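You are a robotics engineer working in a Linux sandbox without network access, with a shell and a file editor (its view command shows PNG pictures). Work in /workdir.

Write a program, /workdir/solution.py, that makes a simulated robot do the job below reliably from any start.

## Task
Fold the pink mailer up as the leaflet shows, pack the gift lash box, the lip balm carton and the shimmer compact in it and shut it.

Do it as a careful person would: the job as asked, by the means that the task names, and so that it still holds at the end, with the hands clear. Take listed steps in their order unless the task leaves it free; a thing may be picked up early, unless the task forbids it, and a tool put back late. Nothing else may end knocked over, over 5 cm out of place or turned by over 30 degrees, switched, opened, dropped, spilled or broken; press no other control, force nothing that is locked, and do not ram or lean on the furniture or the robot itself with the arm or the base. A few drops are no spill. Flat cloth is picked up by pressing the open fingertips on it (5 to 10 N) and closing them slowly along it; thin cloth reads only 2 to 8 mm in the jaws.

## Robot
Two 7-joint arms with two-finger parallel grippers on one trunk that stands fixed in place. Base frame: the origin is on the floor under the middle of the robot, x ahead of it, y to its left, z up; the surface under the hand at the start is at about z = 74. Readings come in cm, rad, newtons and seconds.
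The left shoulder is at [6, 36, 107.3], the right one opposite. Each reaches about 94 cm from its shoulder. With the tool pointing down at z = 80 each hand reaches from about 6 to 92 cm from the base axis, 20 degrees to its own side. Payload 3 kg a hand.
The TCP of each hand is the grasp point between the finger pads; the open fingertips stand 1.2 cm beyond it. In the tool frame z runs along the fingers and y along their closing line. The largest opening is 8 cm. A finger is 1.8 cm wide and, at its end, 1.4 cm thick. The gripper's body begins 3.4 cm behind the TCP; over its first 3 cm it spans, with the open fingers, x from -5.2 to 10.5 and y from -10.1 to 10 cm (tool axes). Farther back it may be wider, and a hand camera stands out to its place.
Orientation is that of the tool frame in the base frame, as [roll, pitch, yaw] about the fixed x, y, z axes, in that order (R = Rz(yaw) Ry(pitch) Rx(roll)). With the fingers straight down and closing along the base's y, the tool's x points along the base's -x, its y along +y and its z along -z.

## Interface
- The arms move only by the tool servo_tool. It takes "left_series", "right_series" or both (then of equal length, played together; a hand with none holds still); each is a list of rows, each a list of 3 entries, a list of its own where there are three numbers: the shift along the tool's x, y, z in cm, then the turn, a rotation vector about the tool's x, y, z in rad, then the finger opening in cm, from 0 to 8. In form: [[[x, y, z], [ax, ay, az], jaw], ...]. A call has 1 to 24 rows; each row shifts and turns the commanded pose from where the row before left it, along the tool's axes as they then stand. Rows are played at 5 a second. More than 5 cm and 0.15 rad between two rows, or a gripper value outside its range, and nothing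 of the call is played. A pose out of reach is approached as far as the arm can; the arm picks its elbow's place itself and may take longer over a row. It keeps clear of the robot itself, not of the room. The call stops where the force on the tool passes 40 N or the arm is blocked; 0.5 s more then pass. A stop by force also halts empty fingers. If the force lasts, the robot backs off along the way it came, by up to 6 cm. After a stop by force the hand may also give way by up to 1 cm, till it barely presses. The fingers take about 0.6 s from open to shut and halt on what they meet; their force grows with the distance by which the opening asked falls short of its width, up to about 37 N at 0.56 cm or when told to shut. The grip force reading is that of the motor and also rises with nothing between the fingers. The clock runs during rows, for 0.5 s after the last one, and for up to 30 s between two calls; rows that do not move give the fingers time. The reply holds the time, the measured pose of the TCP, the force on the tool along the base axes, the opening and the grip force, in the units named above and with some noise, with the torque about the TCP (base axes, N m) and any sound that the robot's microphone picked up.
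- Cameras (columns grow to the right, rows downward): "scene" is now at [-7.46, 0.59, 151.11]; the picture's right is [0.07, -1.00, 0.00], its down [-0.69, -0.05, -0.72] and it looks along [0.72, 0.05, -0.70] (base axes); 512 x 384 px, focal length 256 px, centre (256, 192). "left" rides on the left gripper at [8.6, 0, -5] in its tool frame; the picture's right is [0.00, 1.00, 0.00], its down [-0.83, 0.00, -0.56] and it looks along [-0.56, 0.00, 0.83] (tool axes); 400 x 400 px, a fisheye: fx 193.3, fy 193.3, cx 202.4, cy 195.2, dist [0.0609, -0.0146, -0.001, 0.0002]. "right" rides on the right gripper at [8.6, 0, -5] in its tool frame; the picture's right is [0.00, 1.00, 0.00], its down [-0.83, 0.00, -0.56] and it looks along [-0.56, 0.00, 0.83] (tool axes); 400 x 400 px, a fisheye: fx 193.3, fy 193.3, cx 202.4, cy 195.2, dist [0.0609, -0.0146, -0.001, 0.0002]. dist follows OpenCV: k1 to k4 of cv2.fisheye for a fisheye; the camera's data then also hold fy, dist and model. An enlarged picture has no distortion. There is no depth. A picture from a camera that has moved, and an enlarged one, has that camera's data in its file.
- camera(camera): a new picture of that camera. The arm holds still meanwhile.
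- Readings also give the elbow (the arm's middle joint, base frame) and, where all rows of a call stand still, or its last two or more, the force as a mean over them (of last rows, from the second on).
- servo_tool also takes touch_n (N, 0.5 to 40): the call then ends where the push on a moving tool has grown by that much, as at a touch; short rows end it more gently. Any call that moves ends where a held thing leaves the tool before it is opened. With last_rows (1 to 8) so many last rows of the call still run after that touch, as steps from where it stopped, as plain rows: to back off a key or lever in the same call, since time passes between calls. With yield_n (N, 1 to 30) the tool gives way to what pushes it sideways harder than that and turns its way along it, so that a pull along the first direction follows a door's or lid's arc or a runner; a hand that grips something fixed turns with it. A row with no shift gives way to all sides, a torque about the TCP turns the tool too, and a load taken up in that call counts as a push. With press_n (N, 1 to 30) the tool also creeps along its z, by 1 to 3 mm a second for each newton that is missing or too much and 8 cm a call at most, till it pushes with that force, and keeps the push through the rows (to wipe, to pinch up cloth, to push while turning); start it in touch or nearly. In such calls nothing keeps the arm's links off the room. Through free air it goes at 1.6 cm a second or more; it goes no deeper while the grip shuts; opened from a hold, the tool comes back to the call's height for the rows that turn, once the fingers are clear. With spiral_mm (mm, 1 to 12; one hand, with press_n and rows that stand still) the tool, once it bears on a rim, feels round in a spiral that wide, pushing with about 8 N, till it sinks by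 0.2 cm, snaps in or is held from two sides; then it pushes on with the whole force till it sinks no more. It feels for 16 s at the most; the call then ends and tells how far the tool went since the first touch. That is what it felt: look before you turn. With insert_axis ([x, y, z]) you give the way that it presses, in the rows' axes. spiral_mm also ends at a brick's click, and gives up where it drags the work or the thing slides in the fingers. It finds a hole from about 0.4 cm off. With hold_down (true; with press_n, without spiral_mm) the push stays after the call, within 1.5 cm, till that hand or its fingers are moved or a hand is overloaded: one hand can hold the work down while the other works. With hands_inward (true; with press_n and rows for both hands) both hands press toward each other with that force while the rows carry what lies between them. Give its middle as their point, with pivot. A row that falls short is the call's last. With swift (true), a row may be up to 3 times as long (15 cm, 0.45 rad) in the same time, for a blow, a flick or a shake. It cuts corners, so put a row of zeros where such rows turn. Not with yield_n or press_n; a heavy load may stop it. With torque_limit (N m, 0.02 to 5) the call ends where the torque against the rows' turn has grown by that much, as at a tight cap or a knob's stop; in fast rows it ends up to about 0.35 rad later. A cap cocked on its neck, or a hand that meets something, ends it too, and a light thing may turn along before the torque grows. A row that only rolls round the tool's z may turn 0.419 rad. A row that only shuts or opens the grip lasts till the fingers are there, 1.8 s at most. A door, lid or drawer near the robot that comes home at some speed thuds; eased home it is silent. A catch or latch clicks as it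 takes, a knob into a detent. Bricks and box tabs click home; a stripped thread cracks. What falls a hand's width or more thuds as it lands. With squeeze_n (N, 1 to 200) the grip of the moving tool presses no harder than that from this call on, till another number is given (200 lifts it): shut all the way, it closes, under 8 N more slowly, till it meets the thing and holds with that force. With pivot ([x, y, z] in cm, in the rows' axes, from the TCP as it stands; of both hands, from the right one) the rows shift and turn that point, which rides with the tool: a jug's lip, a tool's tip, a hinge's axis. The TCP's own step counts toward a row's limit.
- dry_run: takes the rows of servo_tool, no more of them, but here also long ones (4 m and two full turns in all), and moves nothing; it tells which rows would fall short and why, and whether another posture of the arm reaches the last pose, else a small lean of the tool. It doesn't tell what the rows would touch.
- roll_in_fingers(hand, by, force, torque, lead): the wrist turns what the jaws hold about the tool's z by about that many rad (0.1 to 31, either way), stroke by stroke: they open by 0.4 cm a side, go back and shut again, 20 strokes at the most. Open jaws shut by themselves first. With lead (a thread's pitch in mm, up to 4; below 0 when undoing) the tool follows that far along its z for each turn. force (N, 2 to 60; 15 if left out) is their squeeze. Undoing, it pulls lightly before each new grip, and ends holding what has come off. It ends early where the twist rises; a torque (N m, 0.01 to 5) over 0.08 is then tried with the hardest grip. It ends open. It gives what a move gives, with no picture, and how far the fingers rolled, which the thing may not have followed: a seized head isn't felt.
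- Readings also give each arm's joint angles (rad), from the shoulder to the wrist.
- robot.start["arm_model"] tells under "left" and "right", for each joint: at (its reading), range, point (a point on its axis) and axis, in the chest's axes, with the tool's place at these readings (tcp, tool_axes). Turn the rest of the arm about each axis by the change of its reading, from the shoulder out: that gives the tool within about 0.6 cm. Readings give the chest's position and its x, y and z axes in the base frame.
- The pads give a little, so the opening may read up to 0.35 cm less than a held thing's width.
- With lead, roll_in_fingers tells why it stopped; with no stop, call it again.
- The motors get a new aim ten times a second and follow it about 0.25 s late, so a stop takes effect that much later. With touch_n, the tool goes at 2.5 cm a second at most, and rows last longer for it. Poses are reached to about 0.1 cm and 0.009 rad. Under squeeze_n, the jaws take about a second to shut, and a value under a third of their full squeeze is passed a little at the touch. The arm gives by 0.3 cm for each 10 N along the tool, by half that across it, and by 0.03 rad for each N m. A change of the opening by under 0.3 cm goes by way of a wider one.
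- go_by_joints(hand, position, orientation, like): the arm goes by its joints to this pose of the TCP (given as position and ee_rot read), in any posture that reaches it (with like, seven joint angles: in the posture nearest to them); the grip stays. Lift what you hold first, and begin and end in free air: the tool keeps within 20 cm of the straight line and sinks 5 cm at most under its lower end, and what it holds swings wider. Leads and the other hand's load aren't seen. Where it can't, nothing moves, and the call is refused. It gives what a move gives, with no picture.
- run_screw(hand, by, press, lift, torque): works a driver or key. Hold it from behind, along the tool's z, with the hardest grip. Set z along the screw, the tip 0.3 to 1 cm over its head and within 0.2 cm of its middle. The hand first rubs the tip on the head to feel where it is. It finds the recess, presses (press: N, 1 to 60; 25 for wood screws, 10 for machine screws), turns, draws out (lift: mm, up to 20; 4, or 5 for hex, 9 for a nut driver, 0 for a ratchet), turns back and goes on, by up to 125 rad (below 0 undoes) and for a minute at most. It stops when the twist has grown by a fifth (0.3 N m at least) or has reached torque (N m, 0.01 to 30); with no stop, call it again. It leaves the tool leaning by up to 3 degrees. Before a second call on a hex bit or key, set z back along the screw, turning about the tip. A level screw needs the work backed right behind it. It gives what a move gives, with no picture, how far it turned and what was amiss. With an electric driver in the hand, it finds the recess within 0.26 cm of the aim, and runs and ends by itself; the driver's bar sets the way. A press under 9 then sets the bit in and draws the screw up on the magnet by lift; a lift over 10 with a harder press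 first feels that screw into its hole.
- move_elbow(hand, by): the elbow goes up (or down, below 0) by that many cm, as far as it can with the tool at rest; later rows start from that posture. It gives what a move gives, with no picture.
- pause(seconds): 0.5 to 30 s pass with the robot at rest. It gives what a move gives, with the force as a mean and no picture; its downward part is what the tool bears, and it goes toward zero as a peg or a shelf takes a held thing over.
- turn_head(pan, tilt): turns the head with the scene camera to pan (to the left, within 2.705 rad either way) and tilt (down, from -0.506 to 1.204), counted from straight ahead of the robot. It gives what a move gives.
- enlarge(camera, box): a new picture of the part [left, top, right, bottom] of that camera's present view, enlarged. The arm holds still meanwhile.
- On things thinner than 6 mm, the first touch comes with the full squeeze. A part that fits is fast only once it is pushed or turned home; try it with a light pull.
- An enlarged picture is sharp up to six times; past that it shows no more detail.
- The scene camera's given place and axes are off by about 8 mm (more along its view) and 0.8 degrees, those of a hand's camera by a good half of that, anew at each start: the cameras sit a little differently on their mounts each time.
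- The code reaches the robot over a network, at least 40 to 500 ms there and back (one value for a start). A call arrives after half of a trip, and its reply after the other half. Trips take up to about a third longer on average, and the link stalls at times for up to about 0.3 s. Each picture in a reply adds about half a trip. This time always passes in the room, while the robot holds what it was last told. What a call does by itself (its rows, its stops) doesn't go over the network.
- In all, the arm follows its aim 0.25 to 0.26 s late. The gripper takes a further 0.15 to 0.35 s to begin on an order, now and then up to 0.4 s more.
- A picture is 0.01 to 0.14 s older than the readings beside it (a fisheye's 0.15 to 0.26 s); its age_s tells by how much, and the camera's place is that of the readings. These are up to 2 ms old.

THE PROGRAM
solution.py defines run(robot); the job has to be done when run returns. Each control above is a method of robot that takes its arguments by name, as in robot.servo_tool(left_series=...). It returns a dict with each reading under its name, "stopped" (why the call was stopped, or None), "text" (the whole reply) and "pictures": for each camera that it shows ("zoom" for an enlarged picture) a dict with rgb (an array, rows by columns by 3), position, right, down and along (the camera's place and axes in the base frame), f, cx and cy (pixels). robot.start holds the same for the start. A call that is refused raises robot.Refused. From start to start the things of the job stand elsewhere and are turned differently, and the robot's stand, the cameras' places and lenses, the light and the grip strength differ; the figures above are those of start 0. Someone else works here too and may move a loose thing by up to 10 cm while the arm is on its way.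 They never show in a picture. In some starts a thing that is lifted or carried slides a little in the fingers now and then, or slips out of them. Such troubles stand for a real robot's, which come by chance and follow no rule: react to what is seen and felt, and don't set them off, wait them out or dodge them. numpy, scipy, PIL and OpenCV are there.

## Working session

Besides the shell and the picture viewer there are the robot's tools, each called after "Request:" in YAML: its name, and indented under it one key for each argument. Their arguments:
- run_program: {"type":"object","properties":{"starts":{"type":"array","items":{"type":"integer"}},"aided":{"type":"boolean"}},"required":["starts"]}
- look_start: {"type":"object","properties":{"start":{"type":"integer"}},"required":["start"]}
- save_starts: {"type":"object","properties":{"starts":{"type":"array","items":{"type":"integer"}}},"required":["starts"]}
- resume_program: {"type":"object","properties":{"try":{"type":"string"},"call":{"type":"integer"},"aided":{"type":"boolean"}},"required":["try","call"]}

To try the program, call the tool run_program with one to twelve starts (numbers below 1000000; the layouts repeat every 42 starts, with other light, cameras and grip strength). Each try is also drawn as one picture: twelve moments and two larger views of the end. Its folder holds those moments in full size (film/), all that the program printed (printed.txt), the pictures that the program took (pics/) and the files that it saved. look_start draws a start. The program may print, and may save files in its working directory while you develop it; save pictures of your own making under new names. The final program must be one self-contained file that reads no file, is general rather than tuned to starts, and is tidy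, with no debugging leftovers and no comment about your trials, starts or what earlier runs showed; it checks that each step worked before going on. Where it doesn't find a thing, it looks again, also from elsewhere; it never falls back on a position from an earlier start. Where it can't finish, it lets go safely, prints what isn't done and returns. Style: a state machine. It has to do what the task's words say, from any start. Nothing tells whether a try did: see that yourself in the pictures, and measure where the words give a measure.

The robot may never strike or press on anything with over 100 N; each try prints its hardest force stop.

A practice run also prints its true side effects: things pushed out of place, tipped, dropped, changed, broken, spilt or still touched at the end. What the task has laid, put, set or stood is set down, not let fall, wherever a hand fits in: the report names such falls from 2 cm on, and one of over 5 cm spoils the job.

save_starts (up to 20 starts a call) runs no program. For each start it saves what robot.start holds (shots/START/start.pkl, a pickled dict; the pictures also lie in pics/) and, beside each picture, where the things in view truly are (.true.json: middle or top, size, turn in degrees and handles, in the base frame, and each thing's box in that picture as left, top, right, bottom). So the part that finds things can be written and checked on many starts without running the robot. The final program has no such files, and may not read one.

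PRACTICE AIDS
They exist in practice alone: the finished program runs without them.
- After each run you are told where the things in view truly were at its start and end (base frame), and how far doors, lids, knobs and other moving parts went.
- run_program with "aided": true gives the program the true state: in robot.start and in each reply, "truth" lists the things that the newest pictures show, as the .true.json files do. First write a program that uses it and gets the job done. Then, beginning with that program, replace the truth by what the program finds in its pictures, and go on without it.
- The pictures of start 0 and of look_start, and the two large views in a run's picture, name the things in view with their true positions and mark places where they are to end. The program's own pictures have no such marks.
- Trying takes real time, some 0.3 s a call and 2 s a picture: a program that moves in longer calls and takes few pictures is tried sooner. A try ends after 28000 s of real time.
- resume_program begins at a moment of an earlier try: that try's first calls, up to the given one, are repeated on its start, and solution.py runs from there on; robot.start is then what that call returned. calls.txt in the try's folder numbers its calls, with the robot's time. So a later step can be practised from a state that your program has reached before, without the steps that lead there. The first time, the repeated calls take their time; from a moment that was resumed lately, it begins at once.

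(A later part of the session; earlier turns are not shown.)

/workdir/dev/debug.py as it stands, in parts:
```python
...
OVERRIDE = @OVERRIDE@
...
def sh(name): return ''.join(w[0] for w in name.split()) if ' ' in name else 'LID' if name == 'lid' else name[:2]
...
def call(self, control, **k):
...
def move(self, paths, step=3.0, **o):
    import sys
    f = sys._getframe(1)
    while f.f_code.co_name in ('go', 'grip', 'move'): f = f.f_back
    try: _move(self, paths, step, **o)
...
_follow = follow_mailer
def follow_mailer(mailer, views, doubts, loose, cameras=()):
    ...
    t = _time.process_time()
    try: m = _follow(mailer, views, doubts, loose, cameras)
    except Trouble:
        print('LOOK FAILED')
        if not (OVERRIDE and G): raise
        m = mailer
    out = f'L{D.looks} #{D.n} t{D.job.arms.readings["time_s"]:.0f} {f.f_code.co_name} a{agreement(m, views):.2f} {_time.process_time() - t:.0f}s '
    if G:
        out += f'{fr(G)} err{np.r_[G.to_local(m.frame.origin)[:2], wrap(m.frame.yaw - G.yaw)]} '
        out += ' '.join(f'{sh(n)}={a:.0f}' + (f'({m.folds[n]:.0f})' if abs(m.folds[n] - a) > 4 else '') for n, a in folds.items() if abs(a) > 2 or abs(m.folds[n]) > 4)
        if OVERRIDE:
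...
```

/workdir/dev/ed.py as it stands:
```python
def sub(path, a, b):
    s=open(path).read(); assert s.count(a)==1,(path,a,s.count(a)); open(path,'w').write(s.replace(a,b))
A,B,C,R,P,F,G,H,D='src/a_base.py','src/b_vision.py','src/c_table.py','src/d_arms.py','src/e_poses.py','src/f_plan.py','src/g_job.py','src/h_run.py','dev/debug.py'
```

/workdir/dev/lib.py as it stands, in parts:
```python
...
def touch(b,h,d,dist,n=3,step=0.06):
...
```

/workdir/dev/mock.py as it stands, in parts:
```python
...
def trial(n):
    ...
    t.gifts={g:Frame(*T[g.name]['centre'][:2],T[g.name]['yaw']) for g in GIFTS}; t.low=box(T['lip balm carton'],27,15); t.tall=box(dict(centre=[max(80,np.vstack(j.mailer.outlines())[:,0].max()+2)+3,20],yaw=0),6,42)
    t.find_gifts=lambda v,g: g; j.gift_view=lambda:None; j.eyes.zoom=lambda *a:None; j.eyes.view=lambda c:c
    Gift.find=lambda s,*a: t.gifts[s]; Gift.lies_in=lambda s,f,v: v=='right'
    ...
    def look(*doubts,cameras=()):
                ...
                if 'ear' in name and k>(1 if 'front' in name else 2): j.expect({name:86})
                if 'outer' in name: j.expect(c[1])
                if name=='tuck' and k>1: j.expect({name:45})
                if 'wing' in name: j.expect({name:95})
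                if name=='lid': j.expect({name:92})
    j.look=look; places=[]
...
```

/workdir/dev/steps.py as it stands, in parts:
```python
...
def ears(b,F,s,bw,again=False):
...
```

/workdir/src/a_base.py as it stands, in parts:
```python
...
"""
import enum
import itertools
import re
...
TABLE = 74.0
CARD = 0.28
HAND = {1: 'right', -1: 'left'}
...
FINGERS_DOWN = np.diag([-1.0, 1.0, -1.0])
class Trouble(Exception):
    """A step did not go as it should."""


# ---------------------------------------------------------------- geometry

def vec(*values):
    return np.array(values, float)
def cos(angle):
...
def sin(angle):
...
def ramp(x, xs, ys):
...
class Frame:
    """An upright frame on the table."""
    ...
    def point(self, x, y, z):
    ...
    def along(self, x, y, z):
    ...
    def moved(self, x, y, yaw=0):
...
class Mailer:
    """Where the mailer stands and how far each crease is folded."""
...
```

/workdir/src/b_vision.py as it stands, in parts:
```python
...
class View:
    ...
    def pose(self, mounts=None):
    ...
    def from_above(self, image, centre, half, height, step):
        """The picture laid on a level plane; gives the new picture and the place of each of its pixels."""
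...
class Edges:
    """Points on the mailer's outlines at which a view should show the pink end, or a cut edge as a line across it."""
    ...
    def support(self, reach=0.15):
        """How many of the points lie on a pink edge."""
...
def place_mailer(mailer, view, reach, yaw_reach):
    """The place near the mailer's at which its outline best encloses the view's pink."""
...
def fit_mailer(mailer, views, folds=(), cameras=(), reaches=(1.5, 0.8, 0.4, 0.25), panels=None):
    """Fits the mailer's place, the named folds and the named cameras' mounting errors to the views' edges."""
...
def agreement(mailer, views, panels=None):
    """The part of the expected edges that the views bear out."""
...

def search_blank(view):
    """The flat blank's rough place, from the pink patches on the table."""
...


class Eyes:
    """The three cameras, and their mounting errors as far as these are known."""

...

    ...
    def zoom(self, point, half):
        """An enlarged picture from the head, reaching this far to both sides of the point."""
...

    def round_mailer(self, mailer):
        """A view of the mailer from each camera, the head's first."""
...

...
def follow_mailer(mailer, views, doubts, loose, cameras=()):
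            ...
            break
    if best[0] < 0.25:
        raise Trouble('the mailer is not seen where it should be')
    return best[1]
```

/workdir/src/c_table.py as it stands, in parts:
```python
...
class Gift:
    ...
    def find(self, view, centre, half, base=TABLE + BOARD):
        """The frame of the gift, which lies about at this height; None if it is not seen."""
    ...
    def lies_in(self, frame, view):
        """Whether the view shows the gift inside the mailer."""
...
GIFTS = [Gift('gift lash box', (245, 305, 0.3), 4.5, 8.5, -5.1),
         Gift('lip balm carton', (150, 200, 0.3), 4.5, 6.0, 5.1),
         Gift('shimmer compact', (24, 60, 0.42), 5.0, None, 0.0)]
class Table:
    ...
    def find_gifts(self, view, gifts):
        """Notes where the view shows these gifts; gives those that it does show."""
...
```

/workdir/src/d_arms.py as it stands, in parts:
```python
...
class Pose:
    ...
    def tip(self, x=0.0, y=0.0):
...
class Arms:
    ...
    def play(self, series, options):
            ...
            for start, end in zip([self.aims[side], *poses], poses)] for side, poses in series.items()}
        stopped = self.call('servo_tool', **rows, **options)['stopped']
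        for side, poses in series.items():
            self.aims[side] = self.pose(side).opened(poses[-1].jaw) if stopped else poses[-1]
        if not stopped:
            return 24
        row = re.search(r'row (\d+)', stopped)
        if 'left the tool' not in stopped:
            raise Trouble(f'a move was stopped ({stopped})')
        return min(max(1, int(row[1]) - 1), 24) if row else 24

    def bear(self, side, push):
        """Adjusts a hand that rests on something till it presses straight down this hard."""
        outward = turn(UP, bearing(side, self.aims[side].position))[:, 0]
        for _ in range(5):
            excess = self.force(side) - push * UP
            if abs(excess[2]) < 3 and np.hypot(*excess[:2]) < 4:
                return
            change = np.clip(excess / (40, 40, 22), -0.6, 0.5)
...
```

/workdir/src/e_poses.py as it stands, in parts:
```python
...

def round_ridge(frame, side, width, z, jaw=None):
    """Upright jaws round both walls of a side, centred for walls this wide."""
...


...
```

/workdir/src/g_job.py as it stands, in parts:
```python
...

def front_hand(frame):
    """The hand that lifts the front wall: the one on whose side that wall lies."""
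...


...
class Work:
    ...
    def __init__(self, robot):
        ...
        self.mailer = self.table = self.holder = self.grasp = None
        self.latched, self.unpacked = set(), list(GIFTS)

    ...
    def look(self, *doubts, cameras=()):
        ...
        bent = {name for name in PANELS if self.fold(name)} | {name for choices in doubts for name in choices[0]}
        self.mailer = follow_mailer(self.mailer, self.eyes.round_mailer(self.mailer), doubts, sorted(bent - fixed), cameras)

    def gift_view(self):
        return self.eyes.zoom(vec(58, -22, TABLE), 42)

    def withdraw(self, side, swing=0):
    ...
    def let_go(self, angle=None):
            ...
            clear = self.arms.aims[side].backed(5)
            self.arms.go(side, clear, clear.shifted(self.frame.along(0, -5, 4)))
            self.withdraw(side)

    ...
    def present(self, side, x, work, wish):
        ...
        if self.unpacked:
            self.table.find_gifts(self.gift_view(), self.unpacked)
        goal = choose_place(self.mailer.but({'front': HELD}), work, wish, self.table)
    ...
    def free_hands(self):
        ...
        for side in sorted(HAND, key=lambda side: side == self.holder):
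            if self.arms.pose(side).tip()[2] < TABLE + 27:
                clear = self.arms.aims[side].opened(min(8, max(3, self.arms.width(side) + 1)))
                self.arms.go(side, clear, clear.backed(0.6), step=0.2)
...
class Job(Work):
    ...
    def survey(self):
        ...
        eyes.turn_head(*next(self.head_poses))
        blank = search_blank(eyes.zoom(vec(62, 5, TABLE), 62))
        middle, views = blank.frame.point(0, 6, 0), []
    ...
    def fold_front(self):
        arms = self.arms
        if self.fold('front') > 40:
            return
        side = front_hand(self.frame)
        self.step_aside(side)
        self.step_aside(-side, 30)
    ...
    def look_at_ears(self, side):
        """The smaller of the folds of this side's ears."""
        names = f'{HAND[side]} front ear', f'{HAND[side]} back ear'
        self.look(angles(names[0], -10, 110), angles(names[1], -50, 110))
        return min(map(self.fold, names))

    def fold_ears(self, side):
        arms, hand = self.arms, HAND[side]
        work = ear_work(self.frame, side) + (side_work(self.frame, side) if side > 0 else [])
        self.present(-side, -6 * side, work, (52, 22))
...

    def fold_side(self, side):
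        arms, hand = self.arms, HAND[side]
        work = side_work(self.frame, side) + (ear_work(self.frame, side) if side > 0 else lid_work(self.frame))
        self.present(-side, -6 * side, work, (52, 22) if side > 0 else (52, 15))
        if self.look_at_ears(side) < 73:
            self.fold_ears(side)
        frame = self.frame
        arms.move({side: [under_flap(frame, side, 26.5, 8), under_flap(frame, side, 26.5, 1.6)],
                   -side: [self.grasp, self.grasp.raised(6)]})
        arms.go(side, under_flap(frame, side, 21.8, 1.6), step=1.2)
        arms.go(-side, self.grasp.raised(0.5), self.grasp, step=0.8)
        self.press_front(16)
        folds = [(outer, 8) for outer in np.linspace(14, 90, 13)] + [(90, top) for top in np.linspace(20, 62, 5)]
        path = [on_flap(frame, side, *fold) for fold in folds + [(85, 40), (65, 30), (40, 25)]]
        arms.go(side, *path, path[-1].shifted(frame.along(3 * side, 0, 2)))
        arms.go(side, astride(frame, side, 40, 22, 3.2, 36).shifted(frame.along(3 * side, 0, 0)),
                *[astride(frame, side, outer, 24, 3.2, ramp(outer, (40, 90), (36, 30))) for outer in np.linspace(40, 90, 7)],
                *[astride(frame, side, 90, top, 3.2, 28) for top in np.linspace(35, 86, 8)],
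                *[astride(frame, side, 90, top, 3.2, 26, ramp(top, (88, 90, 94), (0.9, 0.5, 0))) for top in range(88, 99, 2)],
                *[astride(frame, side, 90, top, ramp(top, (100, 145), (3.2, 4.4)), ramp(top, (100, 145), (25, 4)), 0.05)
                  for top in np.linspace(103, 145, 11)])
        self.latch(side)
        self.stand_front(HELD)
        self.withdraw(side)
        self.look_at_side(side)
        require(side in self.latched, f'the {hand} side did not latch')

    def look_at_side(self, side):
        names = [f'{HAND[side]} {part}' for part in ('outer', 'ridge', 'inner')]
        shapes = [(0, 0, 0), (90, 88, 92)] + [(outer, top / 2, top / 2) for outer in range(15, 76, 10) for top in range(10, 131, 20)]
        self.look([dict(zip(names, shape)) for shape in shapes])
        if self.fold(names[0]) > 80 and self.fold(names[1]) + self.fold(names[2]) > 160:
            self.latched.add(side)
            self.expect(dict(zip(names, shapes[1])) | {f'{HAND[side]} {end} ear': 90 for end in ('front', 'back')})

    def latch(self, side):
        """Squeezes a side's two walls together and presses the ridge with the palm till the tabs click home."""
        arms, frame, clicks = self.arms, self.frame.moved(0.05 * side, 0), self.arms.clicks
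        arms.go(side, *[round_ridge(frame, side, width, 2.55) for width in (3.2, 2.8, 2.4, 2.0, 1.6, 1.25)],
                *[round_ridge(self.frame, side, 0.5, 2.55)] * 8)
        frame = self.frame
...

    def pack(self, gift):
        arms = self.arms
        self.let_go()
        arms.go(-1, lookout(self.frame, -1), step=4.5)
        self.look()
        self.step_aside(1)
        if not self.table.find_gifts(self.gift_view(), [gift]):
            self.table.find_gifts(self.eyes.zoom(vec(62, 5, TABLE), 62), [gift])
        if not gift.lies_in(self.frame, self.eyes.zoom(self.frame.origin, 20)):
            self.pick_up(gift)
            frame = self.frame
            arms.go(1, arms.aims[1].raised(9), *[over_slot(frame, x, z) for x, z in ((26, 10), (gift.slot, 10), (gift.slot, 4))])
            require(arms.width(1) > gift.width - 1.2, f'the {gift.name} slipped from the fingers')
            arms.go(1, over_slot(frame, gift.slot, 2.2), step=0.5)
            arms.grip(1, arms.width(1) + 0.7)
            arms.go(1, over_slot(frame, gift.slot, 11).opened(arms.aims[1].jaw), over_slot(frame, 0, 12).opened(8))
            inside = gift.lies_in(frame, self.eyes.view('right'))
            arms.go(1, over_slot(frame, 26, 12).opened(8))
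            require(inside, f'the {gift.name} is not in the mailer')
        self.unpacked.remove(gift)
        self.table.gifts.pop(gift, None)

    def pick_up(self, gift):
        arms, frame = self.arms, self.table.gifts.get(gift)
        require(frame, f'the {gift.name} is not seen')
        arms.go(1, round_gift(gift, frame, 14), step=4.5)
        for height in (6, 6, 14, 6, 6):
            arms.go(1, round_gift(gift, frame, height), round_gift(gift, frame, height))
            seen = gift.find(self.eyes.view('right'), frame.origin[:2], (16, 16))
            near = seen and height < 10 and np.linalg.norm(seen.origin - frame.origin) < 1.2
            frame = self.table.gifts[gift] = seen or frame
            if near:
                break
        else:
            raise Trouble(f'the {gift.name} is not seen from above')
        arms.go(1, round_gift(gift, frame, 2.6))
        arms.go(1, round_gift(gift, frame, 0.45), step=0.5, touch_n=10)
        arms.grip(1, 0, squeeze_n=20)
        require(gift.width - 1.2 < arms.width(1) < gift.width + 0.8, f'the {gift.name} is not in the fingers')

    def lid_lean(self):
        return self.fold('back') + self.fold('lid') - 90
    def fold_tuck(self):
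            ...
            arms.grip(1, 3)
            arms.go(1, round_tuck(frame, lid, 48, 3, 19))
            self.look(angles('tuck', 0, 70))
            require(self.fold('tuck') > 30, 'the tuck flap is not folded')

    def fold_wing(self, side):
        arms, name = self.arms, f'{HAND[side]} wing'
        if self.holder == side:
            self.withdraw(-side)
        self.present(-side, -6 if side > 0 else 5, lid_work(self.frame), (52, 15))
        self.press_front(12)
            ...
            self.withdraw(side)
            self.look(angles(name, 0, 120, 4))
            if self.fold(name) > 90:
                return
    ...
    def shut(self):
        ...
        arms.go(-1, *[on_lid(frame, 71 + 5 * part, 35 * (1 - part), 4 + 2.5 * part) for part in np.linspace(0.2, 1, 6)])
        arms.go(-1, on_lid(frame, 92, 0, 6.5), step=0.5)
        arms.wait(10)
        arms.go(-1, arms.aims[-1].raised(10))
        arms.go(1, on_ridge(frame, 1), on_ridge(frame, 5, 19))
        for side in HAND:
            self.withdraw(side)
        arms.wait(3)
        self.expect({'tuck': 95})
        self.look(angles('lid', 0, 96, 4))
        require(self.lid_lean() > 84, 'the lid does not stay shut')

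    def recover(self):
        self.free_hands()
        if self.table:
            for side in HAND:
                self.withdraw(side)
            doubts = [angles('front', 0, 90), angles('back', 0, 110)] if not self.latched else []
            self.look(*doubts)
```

View /tmp/m.png

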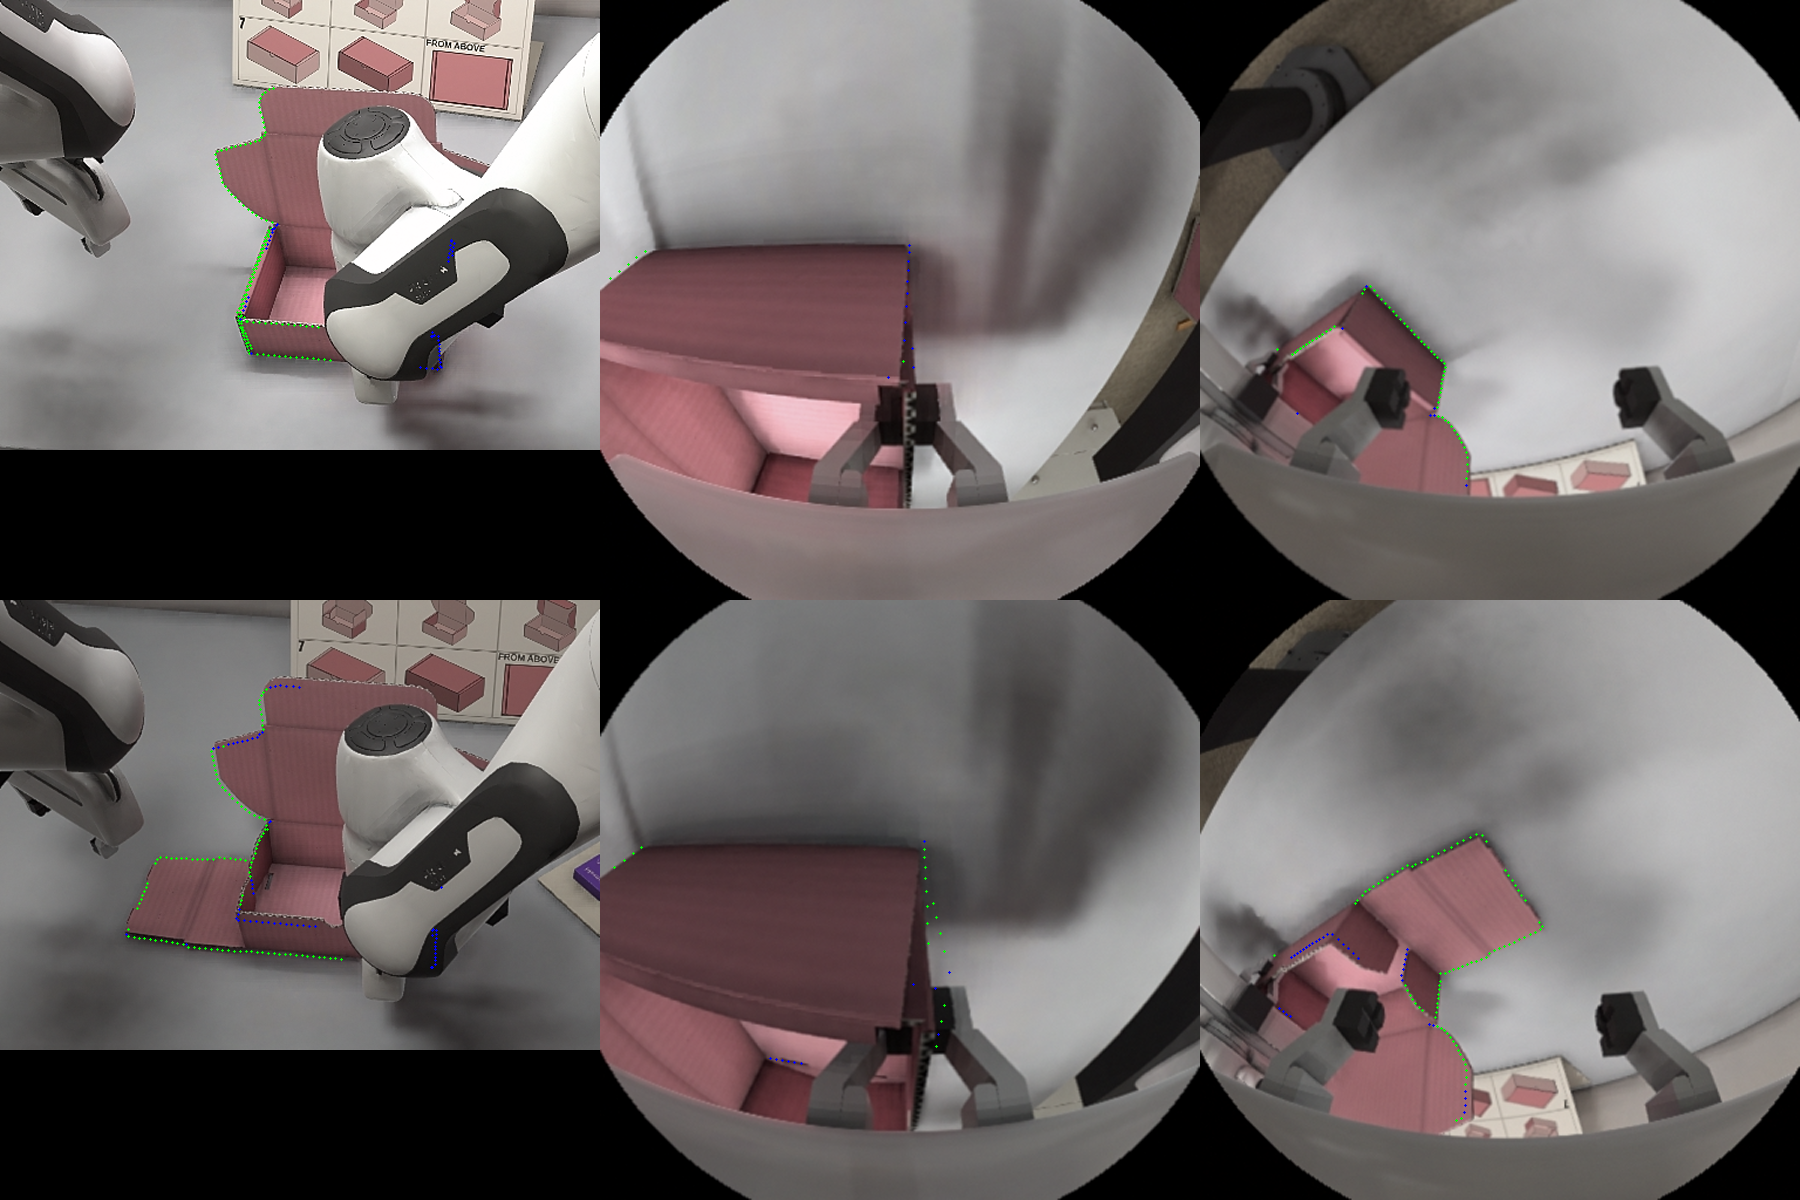

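```bash
cd /workdir && grep -h "STOP\|stopped" runs/0[2-5]*/printed.txt | sed 's/.*stopped in row [0-9]*//' | cut -c1-130 | sed 's/[0-9.]\+/N/g' | sort | uniq -c | sort -rn | head -8; python3 - <<'EOF'
exec(open('dev/ed.py').read())
# ---- arms
sub(A,'''    """A step did not go as it should."""
''','''    """A step did not go as it should."""


class Stopped(Trouble):
    """A move ended early because a hand met something."""
''')
sub(R,'''        stopped = self.call('servo_tool', **rows, **options)['stopped']
        for side, poses in series.items():
            self.aims[side] = self.pose(side).opened(poses[-1].jaw) if stopped else poses[-1]
        if not stopped:
            return 24
        row = re.search(r'row (\\d+)', stopped)
        if 'left the tool' not in stopped:
            raise Trouble(f'a move was stopped ({stopped})')
        return min(max(1, int(row[1]) - 1), 24) if row else 24
''','''        stopped = self.call('servo_tool', **rows, **options)['stopped']
        wanted = self.aims | {side: poses[-1] for side, poses in series.items()}
        self.aims = {side: self.pose(side).opened(aim.jaw) if stopped else aim for side, aim in wanted.items()}
        if not stopped:
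            return 24
        if 'left the tool' not in stopped:
            raise Stopped(stopped)
        for side in HAND.keys() - series.keys():
            self.go(side, wanted[side])
        row = re.search(r'row (\\d+)', stopped)
        return min(max(1, int(row[1]) - 1), 24) if row else 24

    def feel(self, side, pose, step=0.15):
        """Goes slowly to the pose, or only as far as the first touch."""
        with contextlib.suppress(Stopped):
            self.go(side, pose, step=step, touch_n=5)
''')
sub(A,"import enum\n","import contextlib\nimport enum\n")
# ---- vision
s=open(B).read(); i=s.index('def search_blank'); j=s.index('class Eyes')
s=s[:i]+'''def search_mailer(view, folds=None):
    """The rough place of a mailer with these folds, wherever on the table it is."""
    pink, places = view.from_above(view.is_pink, (62, 10), (42, 62), TABLE, 1.0)
    centre = places.reshape(-1, 3)[cv2.blur(pink, (25, 25)).argmax()]
    guesses = [place_mailer(Mailer(Frame(*centre[:2], yaw).moved(0, -4), folds), view, 10 if folds else 7, 15)
               for yaw in range(0, 360, 30)]
    guesses = [fit_mailer(guess, [view], reaches=(2.5, 1.5, 0.8)) for guess in guesses]
    return max(guesses, key=lambda guess: Edges(guess, view).support(0.5))


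'''+s[j:]
s=s.replace('''    if best[0] < 0.25:
        raise Trouble('the mailer is not seen where it should be')
    return best[1]''','''    return best[1]''').replace('''    def round_mailer(self, mailer):''','''    def over_table(self):
        return self.zoom(vec(62, 5, TABLE), 62)

    def over_gifts(self):
        return self.zoom(vec(58, -22, TABLE), 42)

    def round_mailer(self, mailer):''')
open(B,'w').write(s)
# ---- poses
sub(P,'''def round_ridge(''','''def on_outer(frame, side, outer):
    """Wide jaws over a side that is half rolled in, the outer finger bringing the outer wall upright."""
    return Pose.by_tip(frame.point(side * (10.5 + 4.6 * cos(outer)), -1, CARD / 2 + 4.6 * sin(outer)),
                       leaning(frame, -90, right=side * 26), 8, y=-side * 4)


def round_ridge(''')
# ---- job
sub(G,'''def front_hand(frame):''','''def side_parts(side):
    return [f'{HAND[side]} {part}' for part in ('outer', 'ridge', 'inner')]


def side_shapes(side):
    """How a side may stand: latched, flat or anywhere on its way."""
    shapes = [(90, 88, 92), (0, 0, 0)] + [(outer, top / 2, top / 2)
                                         for outer in range(15, 76, 10) for top in range(10, 131, 20)]
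    return [dict(zip(side_parts(side), shape)) for shape in shapes]


def ear_shapes(side):
    return [angles(f'{HAND[side]} front ear', -10, 110), angles(f'{HAND[side]} back ear', -50, 110)]


def front_hand(frame):''')
sub(G,"self.latched, self.unpacked = set(), list(GIFTS)","self.latched, self.unpacked, self.unsure = set(), list(GIFTS), []")
sub(G,'''        self.mailer = follow_mailer(self.mailer, self.eyes.round_mailer(self.mailer), doubts, sorted(bent - fixed), cameras)

    def gift_view(self):
        return self.eyes.zoom(vec(58, -22, TABLE), 42)
''','''        views = self.eyes.round_mailer(self.mailer)
        seen = follow_mailer(self.mailer, views, doubts, sorted(bent - fixed), cameras)
        require(agreement(seen, views) > 0.33, 'the mailer is not seen where it should be')
        self.mailer = seen
''')
sub(G,"clear.shifted(self.frame.along(0, -5, 4)))","clear.shifted(self.frame.along(5 * side, -4, 3)))")
sub(G,'''            if self.arms.pose(side).tip()[2] < TABLE + 27:
''','''            if self.arms.width(side) > 3 and self.arms.read(side, 'finger_force') > 10:
                self.arms.feel(side, self.arms.aims[side].raised(TABLE - self.arms.pose(side).tip()[2]), 0.3)
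            if self.arms.pose(side).tip()[2] < TABLE + 27:
''')
s=open(G).read()
s=s.replace("self.gift_view()","self.eyes.over_gifts()").replace("search_blank(eyes.zoom(vec(62, 5, TABLE), 62))","search_mailer(eyes.over_table())").replace("eyes.zoom(vec(62, 5, TABLE), 62)","eyes.over_table()")
open(G,'w').write(s)
sub(G,'''        arms = self.arms
        if self.fold('front') > 40:''','''        arms, self.unsure = self.arms, [angles('front', 0, 90)]
        if self.fold('front') > 40:''')
sub(G,'''        arms = self.arms
        if self.fold('back') > 82:''','''        arms, self.unsure = self.arms, [angles('front', 30, 90), angles('back', 0, 110)]
        if self.fold('back') > 82:''')
sub(G,'''        names = f'{HAND[side]} front ear', f'{HAND[side]} back ear'
        self.look(angles(names[0], -10, 110), angles(names[1], -50, 110))
        return min(map(self.fold, names))
''','''        self.look(*ear_shapes(side))
        return min(self.fold(f'{HAND[side]} {end} ear') for end in ('front', 'back'))
''')
sub(G,'''        arms, hand = self.arms, HAND[side]
        work = ear_work(''','''        arms, hand, self.unsure = self.arms, HAND[side], [angles('front', 40, 90), *ear_shapes(side)]
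        work = ear_work(''')
s=open(G).read(); i=s.index('    def fold_side(self, side):'); j=s.index('    def latch(self, side):')
s=s[:i]+'''    def fold_side(self, side):
        work = side_work(self.frame, side) + (ear_work(self.frame, side) if side > 0 else lid_work(self.frame))
        self.present(-side, -6 * side, work, (52, 22) if side > 0 else (52, 15))
        outer, ridge, inner = map(self.fold, side_parts(side))
        if outer < 20 and self.look_at_ears(side) < 73:
            self.fold_ears(side)
        self.unsure = [angles('front', 40, 90), side_shapes(side)]
        if outer < 20:
            self.raise_flap(side)
            self.roll_in(side, 40, 22)
        else:
            self.press_front(16)
            self.roll_in(side, outer, ridge + inner)
        self.latch(side)
        self.stand_front(HELD)
        self.withdraw(side)
        self.look(side_shapes(side))
        outer, ridge, inner = map(self.fold, side_parts(side))
        require(outer > 80 and ridge + inner > 155, f'the {HAND[side]} side did not latch')
        self.latched.add(side)
        self.expect(side_shapes(side)[0] | {f'{HAND[side]} {end} ear': 90 for end in ('front', 'back')})

    def raise_flap(self, side):
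        """The holding hand lifts the mailer, the other one gets under the side's flap and breaks its creases."""
        arms, frame = self.arms, self.frame
        arms.move({side: [under_flap(frame, side, 26.5, 8), under_flap(frame, side, 26.5, 1.6)],
                   -side: [self.grasp, self.grasp.raised(6)]})
        arms.go(side, under_flap(frame, side, 21.8, 1.6), step=1.2)
        arms.go(-side, self.grasp.raised(0.5), self.grasp, step=0.8)
        require(arms.width(-side) > 0.1, 'the mailer slipped from the fingers')
        self.press_front(16)
        folds = [(outer, 8) for outer in np.linspace(14, 90, 13)] + [(90, top) for top in np.linspace(20, 62, 5)]
        path = [on_flap(frame, side, *fold) for fold in folds + [(85, 40), (65, 30), (40, 25)]]
        arms.go(side, *path, path[-1].shifted(frame.along(3 * side, 0, 2)))

    def roll_in(self, side, outer, top):
        """From these folds, stands the outer wall upright and turns the inner wall over the ears."""
        frame = self.frame
        if top < 60:
            path = [astride(frame, side, angle, top + 2, 3.2, ramp(angle, (40, 90), (36, 30)))
                    for angle in np.linspace(outer, 90, 7)]
            path = [path[0].shifted(frame.along(3 * side, 0, 0)), *path,
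                    *[astride(frame, side, 90, angle, 3.2, 28) for angle in np.linspace(top + 13, 86, 8)],
                    *[astride(frame, side, 90, angle, 3.2, 26, gap) for angle, gap in ((88, 0.9), (90, 0.5), (92, 0.25))]]
        else:
            path = [on_outer(frame, side, angle) for angle in np.linspace(outer - 14, 90, 10)]
            path = [path[0].backed(8), *path, *[astride(frame, side, 90, angle, 3.2, 26, 0) for angle in (70, 80, 90)]]
        self.arms.go(side, *path, *[astride(frame, side, 90, angle, 3.2, 26, 0) for angle in (94, 96, 98)],
                     *[astride(frame, side, 90, angle, ramp(angle, (100, 145), (3.2, 4.4)),
                               ramp(angle, (100, 145), (25, 4)), 0.05) for angle in np.linspace(103, 145, 11)])

'''+s[j:]
i=s.index('    def pack(self, gift):'); j=s.index('    def lid_lean(self):')
s=s[:i]+'''    def pack(self, gift):
        self.unsure = []
        self.let_go()
        self.arms.go(-1, lookout(self.frame, -1), step=4.5)
        self.step_aside(1)
        self.look()
        if not gift.lies_in(self.frame, self.eyes.zoom(self.frame.origin, 20)):
            self.seek(gift)
            self.pick_up(gift)
            self.put_in(gift)
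        self.unpacked.remove(gift)
        self.table.gifts.pop(gift, None)

    def seek(self, gift):
        """Looks for a gift with the head's camera, and failing that with the right hand's."""
        if any(self.table.find_gifts(view(), [gift]) for view in (self.eyes.over_gifts, self.eyes.over_table)):
            return
        for x, y in ((45, -30), (64, -30), (64, -8), (45, -8)):
            station = Pose(vec(x, y, 104), FINGERS_DOWN, 8)
            self.arms.go(1, station, station, step=4.5)
            if self.table.find_gifts(self.eyes.view('right'), [gift]):
                return
        raise Trouble(f'the {gift.name} is not seen')

    def pick_up(self, gift):
        arms, frame = self.arms, self.table.gifts[gift]
        arms.go(1, round_gift(gift, frame, 14), step=4.5)
        for height in (6, 6, 14, 6, 6):
            arms.go(1, round_gift(gift, frame, height), round_gift(gift, frame, height))
            seen = gift.find(self.eyes.view('right'), frame.origin[:2], (16, 16))
            near = seen and height < 10 and np.linalg.norm(seen.origin - frame.origin) < 1.2
            frame = self.table.gifts[gift] = seen or frame
            if near:
                break
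        else:
            raise Trouble(f'the {gift.name} is not seen from above')
        arms.go(1, round_gift(gift, frame, 2.6))
        arms.go(1, round_gift(gift, frame, 0.6), step=0.4, touch_n=8)
        arms.feel(1, round_gift(gift, frame, -0.25))
        arms.go(1, arms.aims[1].raised(0.4 if arms.aims[1].position[2] > round_gift(gift, frame, -0.15).position[2] else 0.1))
        arms.grip(1, 0, squeeze_n=20)
        self.check_hold(gift)

    def check_hold(self, gift):
        require(gift.width - 1.2 < self.arms.width(1) < gift.width + 0.8, f'the {gift.name} is not in the fingers')

    def put_in(self, gift):
        """Carries the gift low over the table, then over the side wall and down as far as the hand fits."""
        arms = self.arms
        arms.go(1, arms.aims[1].raised(3), over_slot(self.frame, 26, 4))
        self.check_hold(gift)
        self.look()
        frame = self.frame
        arms.go(1, *[over_slot(frame, x, z) for x, z in ((24, 4), (22, 9), (gift.slot, 9), (gift.slot, 4.5))])
        self.check_hold(gift)
        arms.feel(1, over_slot(frame, gift.slot, 2.2), 0.3)
        arms.grip(1, arms.width(1) + 0.7)
        arms.go(1, over_slot(frame, gift.slot, 11).opened(arms.aims[1].jaw), over_slot(frame, 0, 12).opened(8))
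        inside = gift.lies_in(frame, self.eyes.view('right'))
        arms.go(1, over_slot(frame, 26, 12).opened(8))
        require(inside, f'the {gift.name} is not in the mailer')

'''+s[j:]
i=s.index('    def recover(self):')
s=s[:i]+'''    def recover(self):
        """Lets go, and finds the mailer and the folds that were being made afresh."""
        self.free_hands()
        if self.table:
            view = self.eyes.over_table()
            self.mailer = max((follow_mailer(guess, [view], self.unsure, [])
                               for guess in (self.mailer, search_mailer(view, self.mailer.folds))),
                              key=lambda guess: agreement(guess, [view]))
            for side in HAND:
                self.withdraw(side)
            self.look(*self.unsure)
'''
open(G,'w').write(s)
sub(G,'''        arms = self.arms
        self.withdraw(1)
        self.look(angles('tuck', 0, 70))''','''        arms, self.unsure = self.arms, [angles('tuck', 0, 70)]
        self.withdraw(1)
        self.look(*self.unsure)''')
sub(G,'''            arms.go(1, round_tuck(frame, lid, 48, 3, 19))
            self.look(angles('tuck', 0, 70))''','''            arms.go(1, round_tuck(frame, lid, 48, 3, 19))
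            self.withdraw(1)
            self.look(*self.unsure)''')
sub(G,'''        if self.holder == side:
            self.withdraw(-side)
''','''        self.unsure = [angles(name, 0, 120, 4)]
        if self.holder == side:
            self.withdraw(-side)
''')
sub(G,"            self.look(angles(name, 0, 120, 4))\n","            self.look(*self.unsure)\n")
sub(G,'''        arms.go(-1, on_lid(frame, 92, 0, 6.5), step=0.5)
        arms.wait(10)
        arms.go(-1, arms.aims[-1].raised(10))
''','''        arms.go(-1, on_lid(frame, 92, 0, 6.5), step=0.5)
        arms.go(-1, *[on_lid(frame, 92, 12, jaw) for jaw in (6.5, 6.1, 5.7, 5.35, 5, 4.65, 4.3)])
        arms.wait(10)
        arms.go(-1, on_lid(frame, 92, 12, 4.3).opened(6).raised(0.6), on_lid(frame, 92, 0, 6).raised(10), step=1)
''')
sub(G,'''        self.expect({'tuck': 95})
        self.look(angles('lid', 0, 96, 4))
        require(self.lid_lean() > 84, 'the lid does not stay shut')''','''        self.look(*self.unsure)
        require(self.lid_lean() > 86 and self.fold('tuck') > 75, 'the lid does not stay shut')''')
sub(G,'''        arms = self.arms
        self.let_go()
        self.look()
        frame = self.frame
        arms.go(1, on_ridge''','''        arms = self.arms
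        self.let_go()
        self.look()
        frame, self.unsure = self.frame, [lid_shapes()]
        arms.go(1, on_ridge''')
sub(G,'''def front_hand(frame):''','''def lid_shapes():
    """How the lid may stand: with its tuck flap behind the front wall, or not."""
    return ([{'lid': lid, 'tuck': 90} for lid in range(92, 63, -4)]
            + [{'lid': lid, 'tuck': tuck} for lid in range(0, 89, 4) for tuck in (15, 40, 65)])


def front_hand(frame):''')
sub(D,'''    try: m = _follow(mailer, views, doubts, loose, cameras)
    except Trouble:
        print('LOOK FAILED')
        if not (OVERRIDE and G): raise
        m = mailer
''','''    m = _follow(mailer, views, doubts, loose, cameras)
''')
sub(D,'''    import sys
    f = sys._getframe(2);''','''    import sys
    if len(views) == 1: return _follow(mailer, views, doubts, loose, cameras)
    f = sys._getframe(2);''')
sub(D,"if abs(a) > 2 or abs(m.folds[n]) > 4)","if abs(m.folds[n] - a) > 4 or n in ('front', 'back', 'lid') or n in dn) + ' |' + ' '.join(f'{sh(n)}~{m.folds[n]:.0f}' for n in dn if n not in folds)")
sub(D,"    if G:\n        out +=","    dn = [n for c in doubts for n in c[0]]\n    if G:\n        out +=")
sub(D,"f.f_code.co_name in ('go', 'grip', 'move')","f.f_code.co_name in ('go', 'grip', 'move', 'feel')")
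s=open('dev/mock.py').read()
s=s.replace("j.gift_view=lambda:None; ","").replace("if 'outer' in name: j.expect(c[1])","if 'outer' in name: j.expect(c[0])").replace("if name=='lid': j.expect({name:92})","if name=='lid': j.expect({name:92,'tuck':90})").replace("if name=='tuck' and k>1","if name=='tuck' and k==2")
open('dev/mock.py','w').write(s)
EOF
grep -n "round_gift(gift, frame, -0" src/g_job.py
```

```text
      7  (right hand): the force on the tool passed its limit at N N (the readings are from after the stop); the commanded pose is now th
      6  (right hand): the force on the tool passed its limit 
      3  (left hand): the force on the tool passed its limit a
      2  (right hand): the held thing left the tool; the commanded pose is now the measured one
      2  (right hand): the force on the tool passed its limit at N N (the readings are from after the
      2  (left hand): the force on the tool passed its limit at N N (the readings are from after the stop); the commanded pose is now the
      1 ['stopped', 'text', 'time_s', 'chest position', 'chest axes', 'head pan, tilt', 'truth', 'pictures']
      1  (right hand): the held thing left the tool; the comma
482:        arms.feel(1, round_gift(gift, frame, -0.25))
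483:        arms.go(1, arms.aims[1].raised(0.4 if arms.aims[1].position[2] > round_gift(gift, frame, -0.15).position[2] else 0.1))
```

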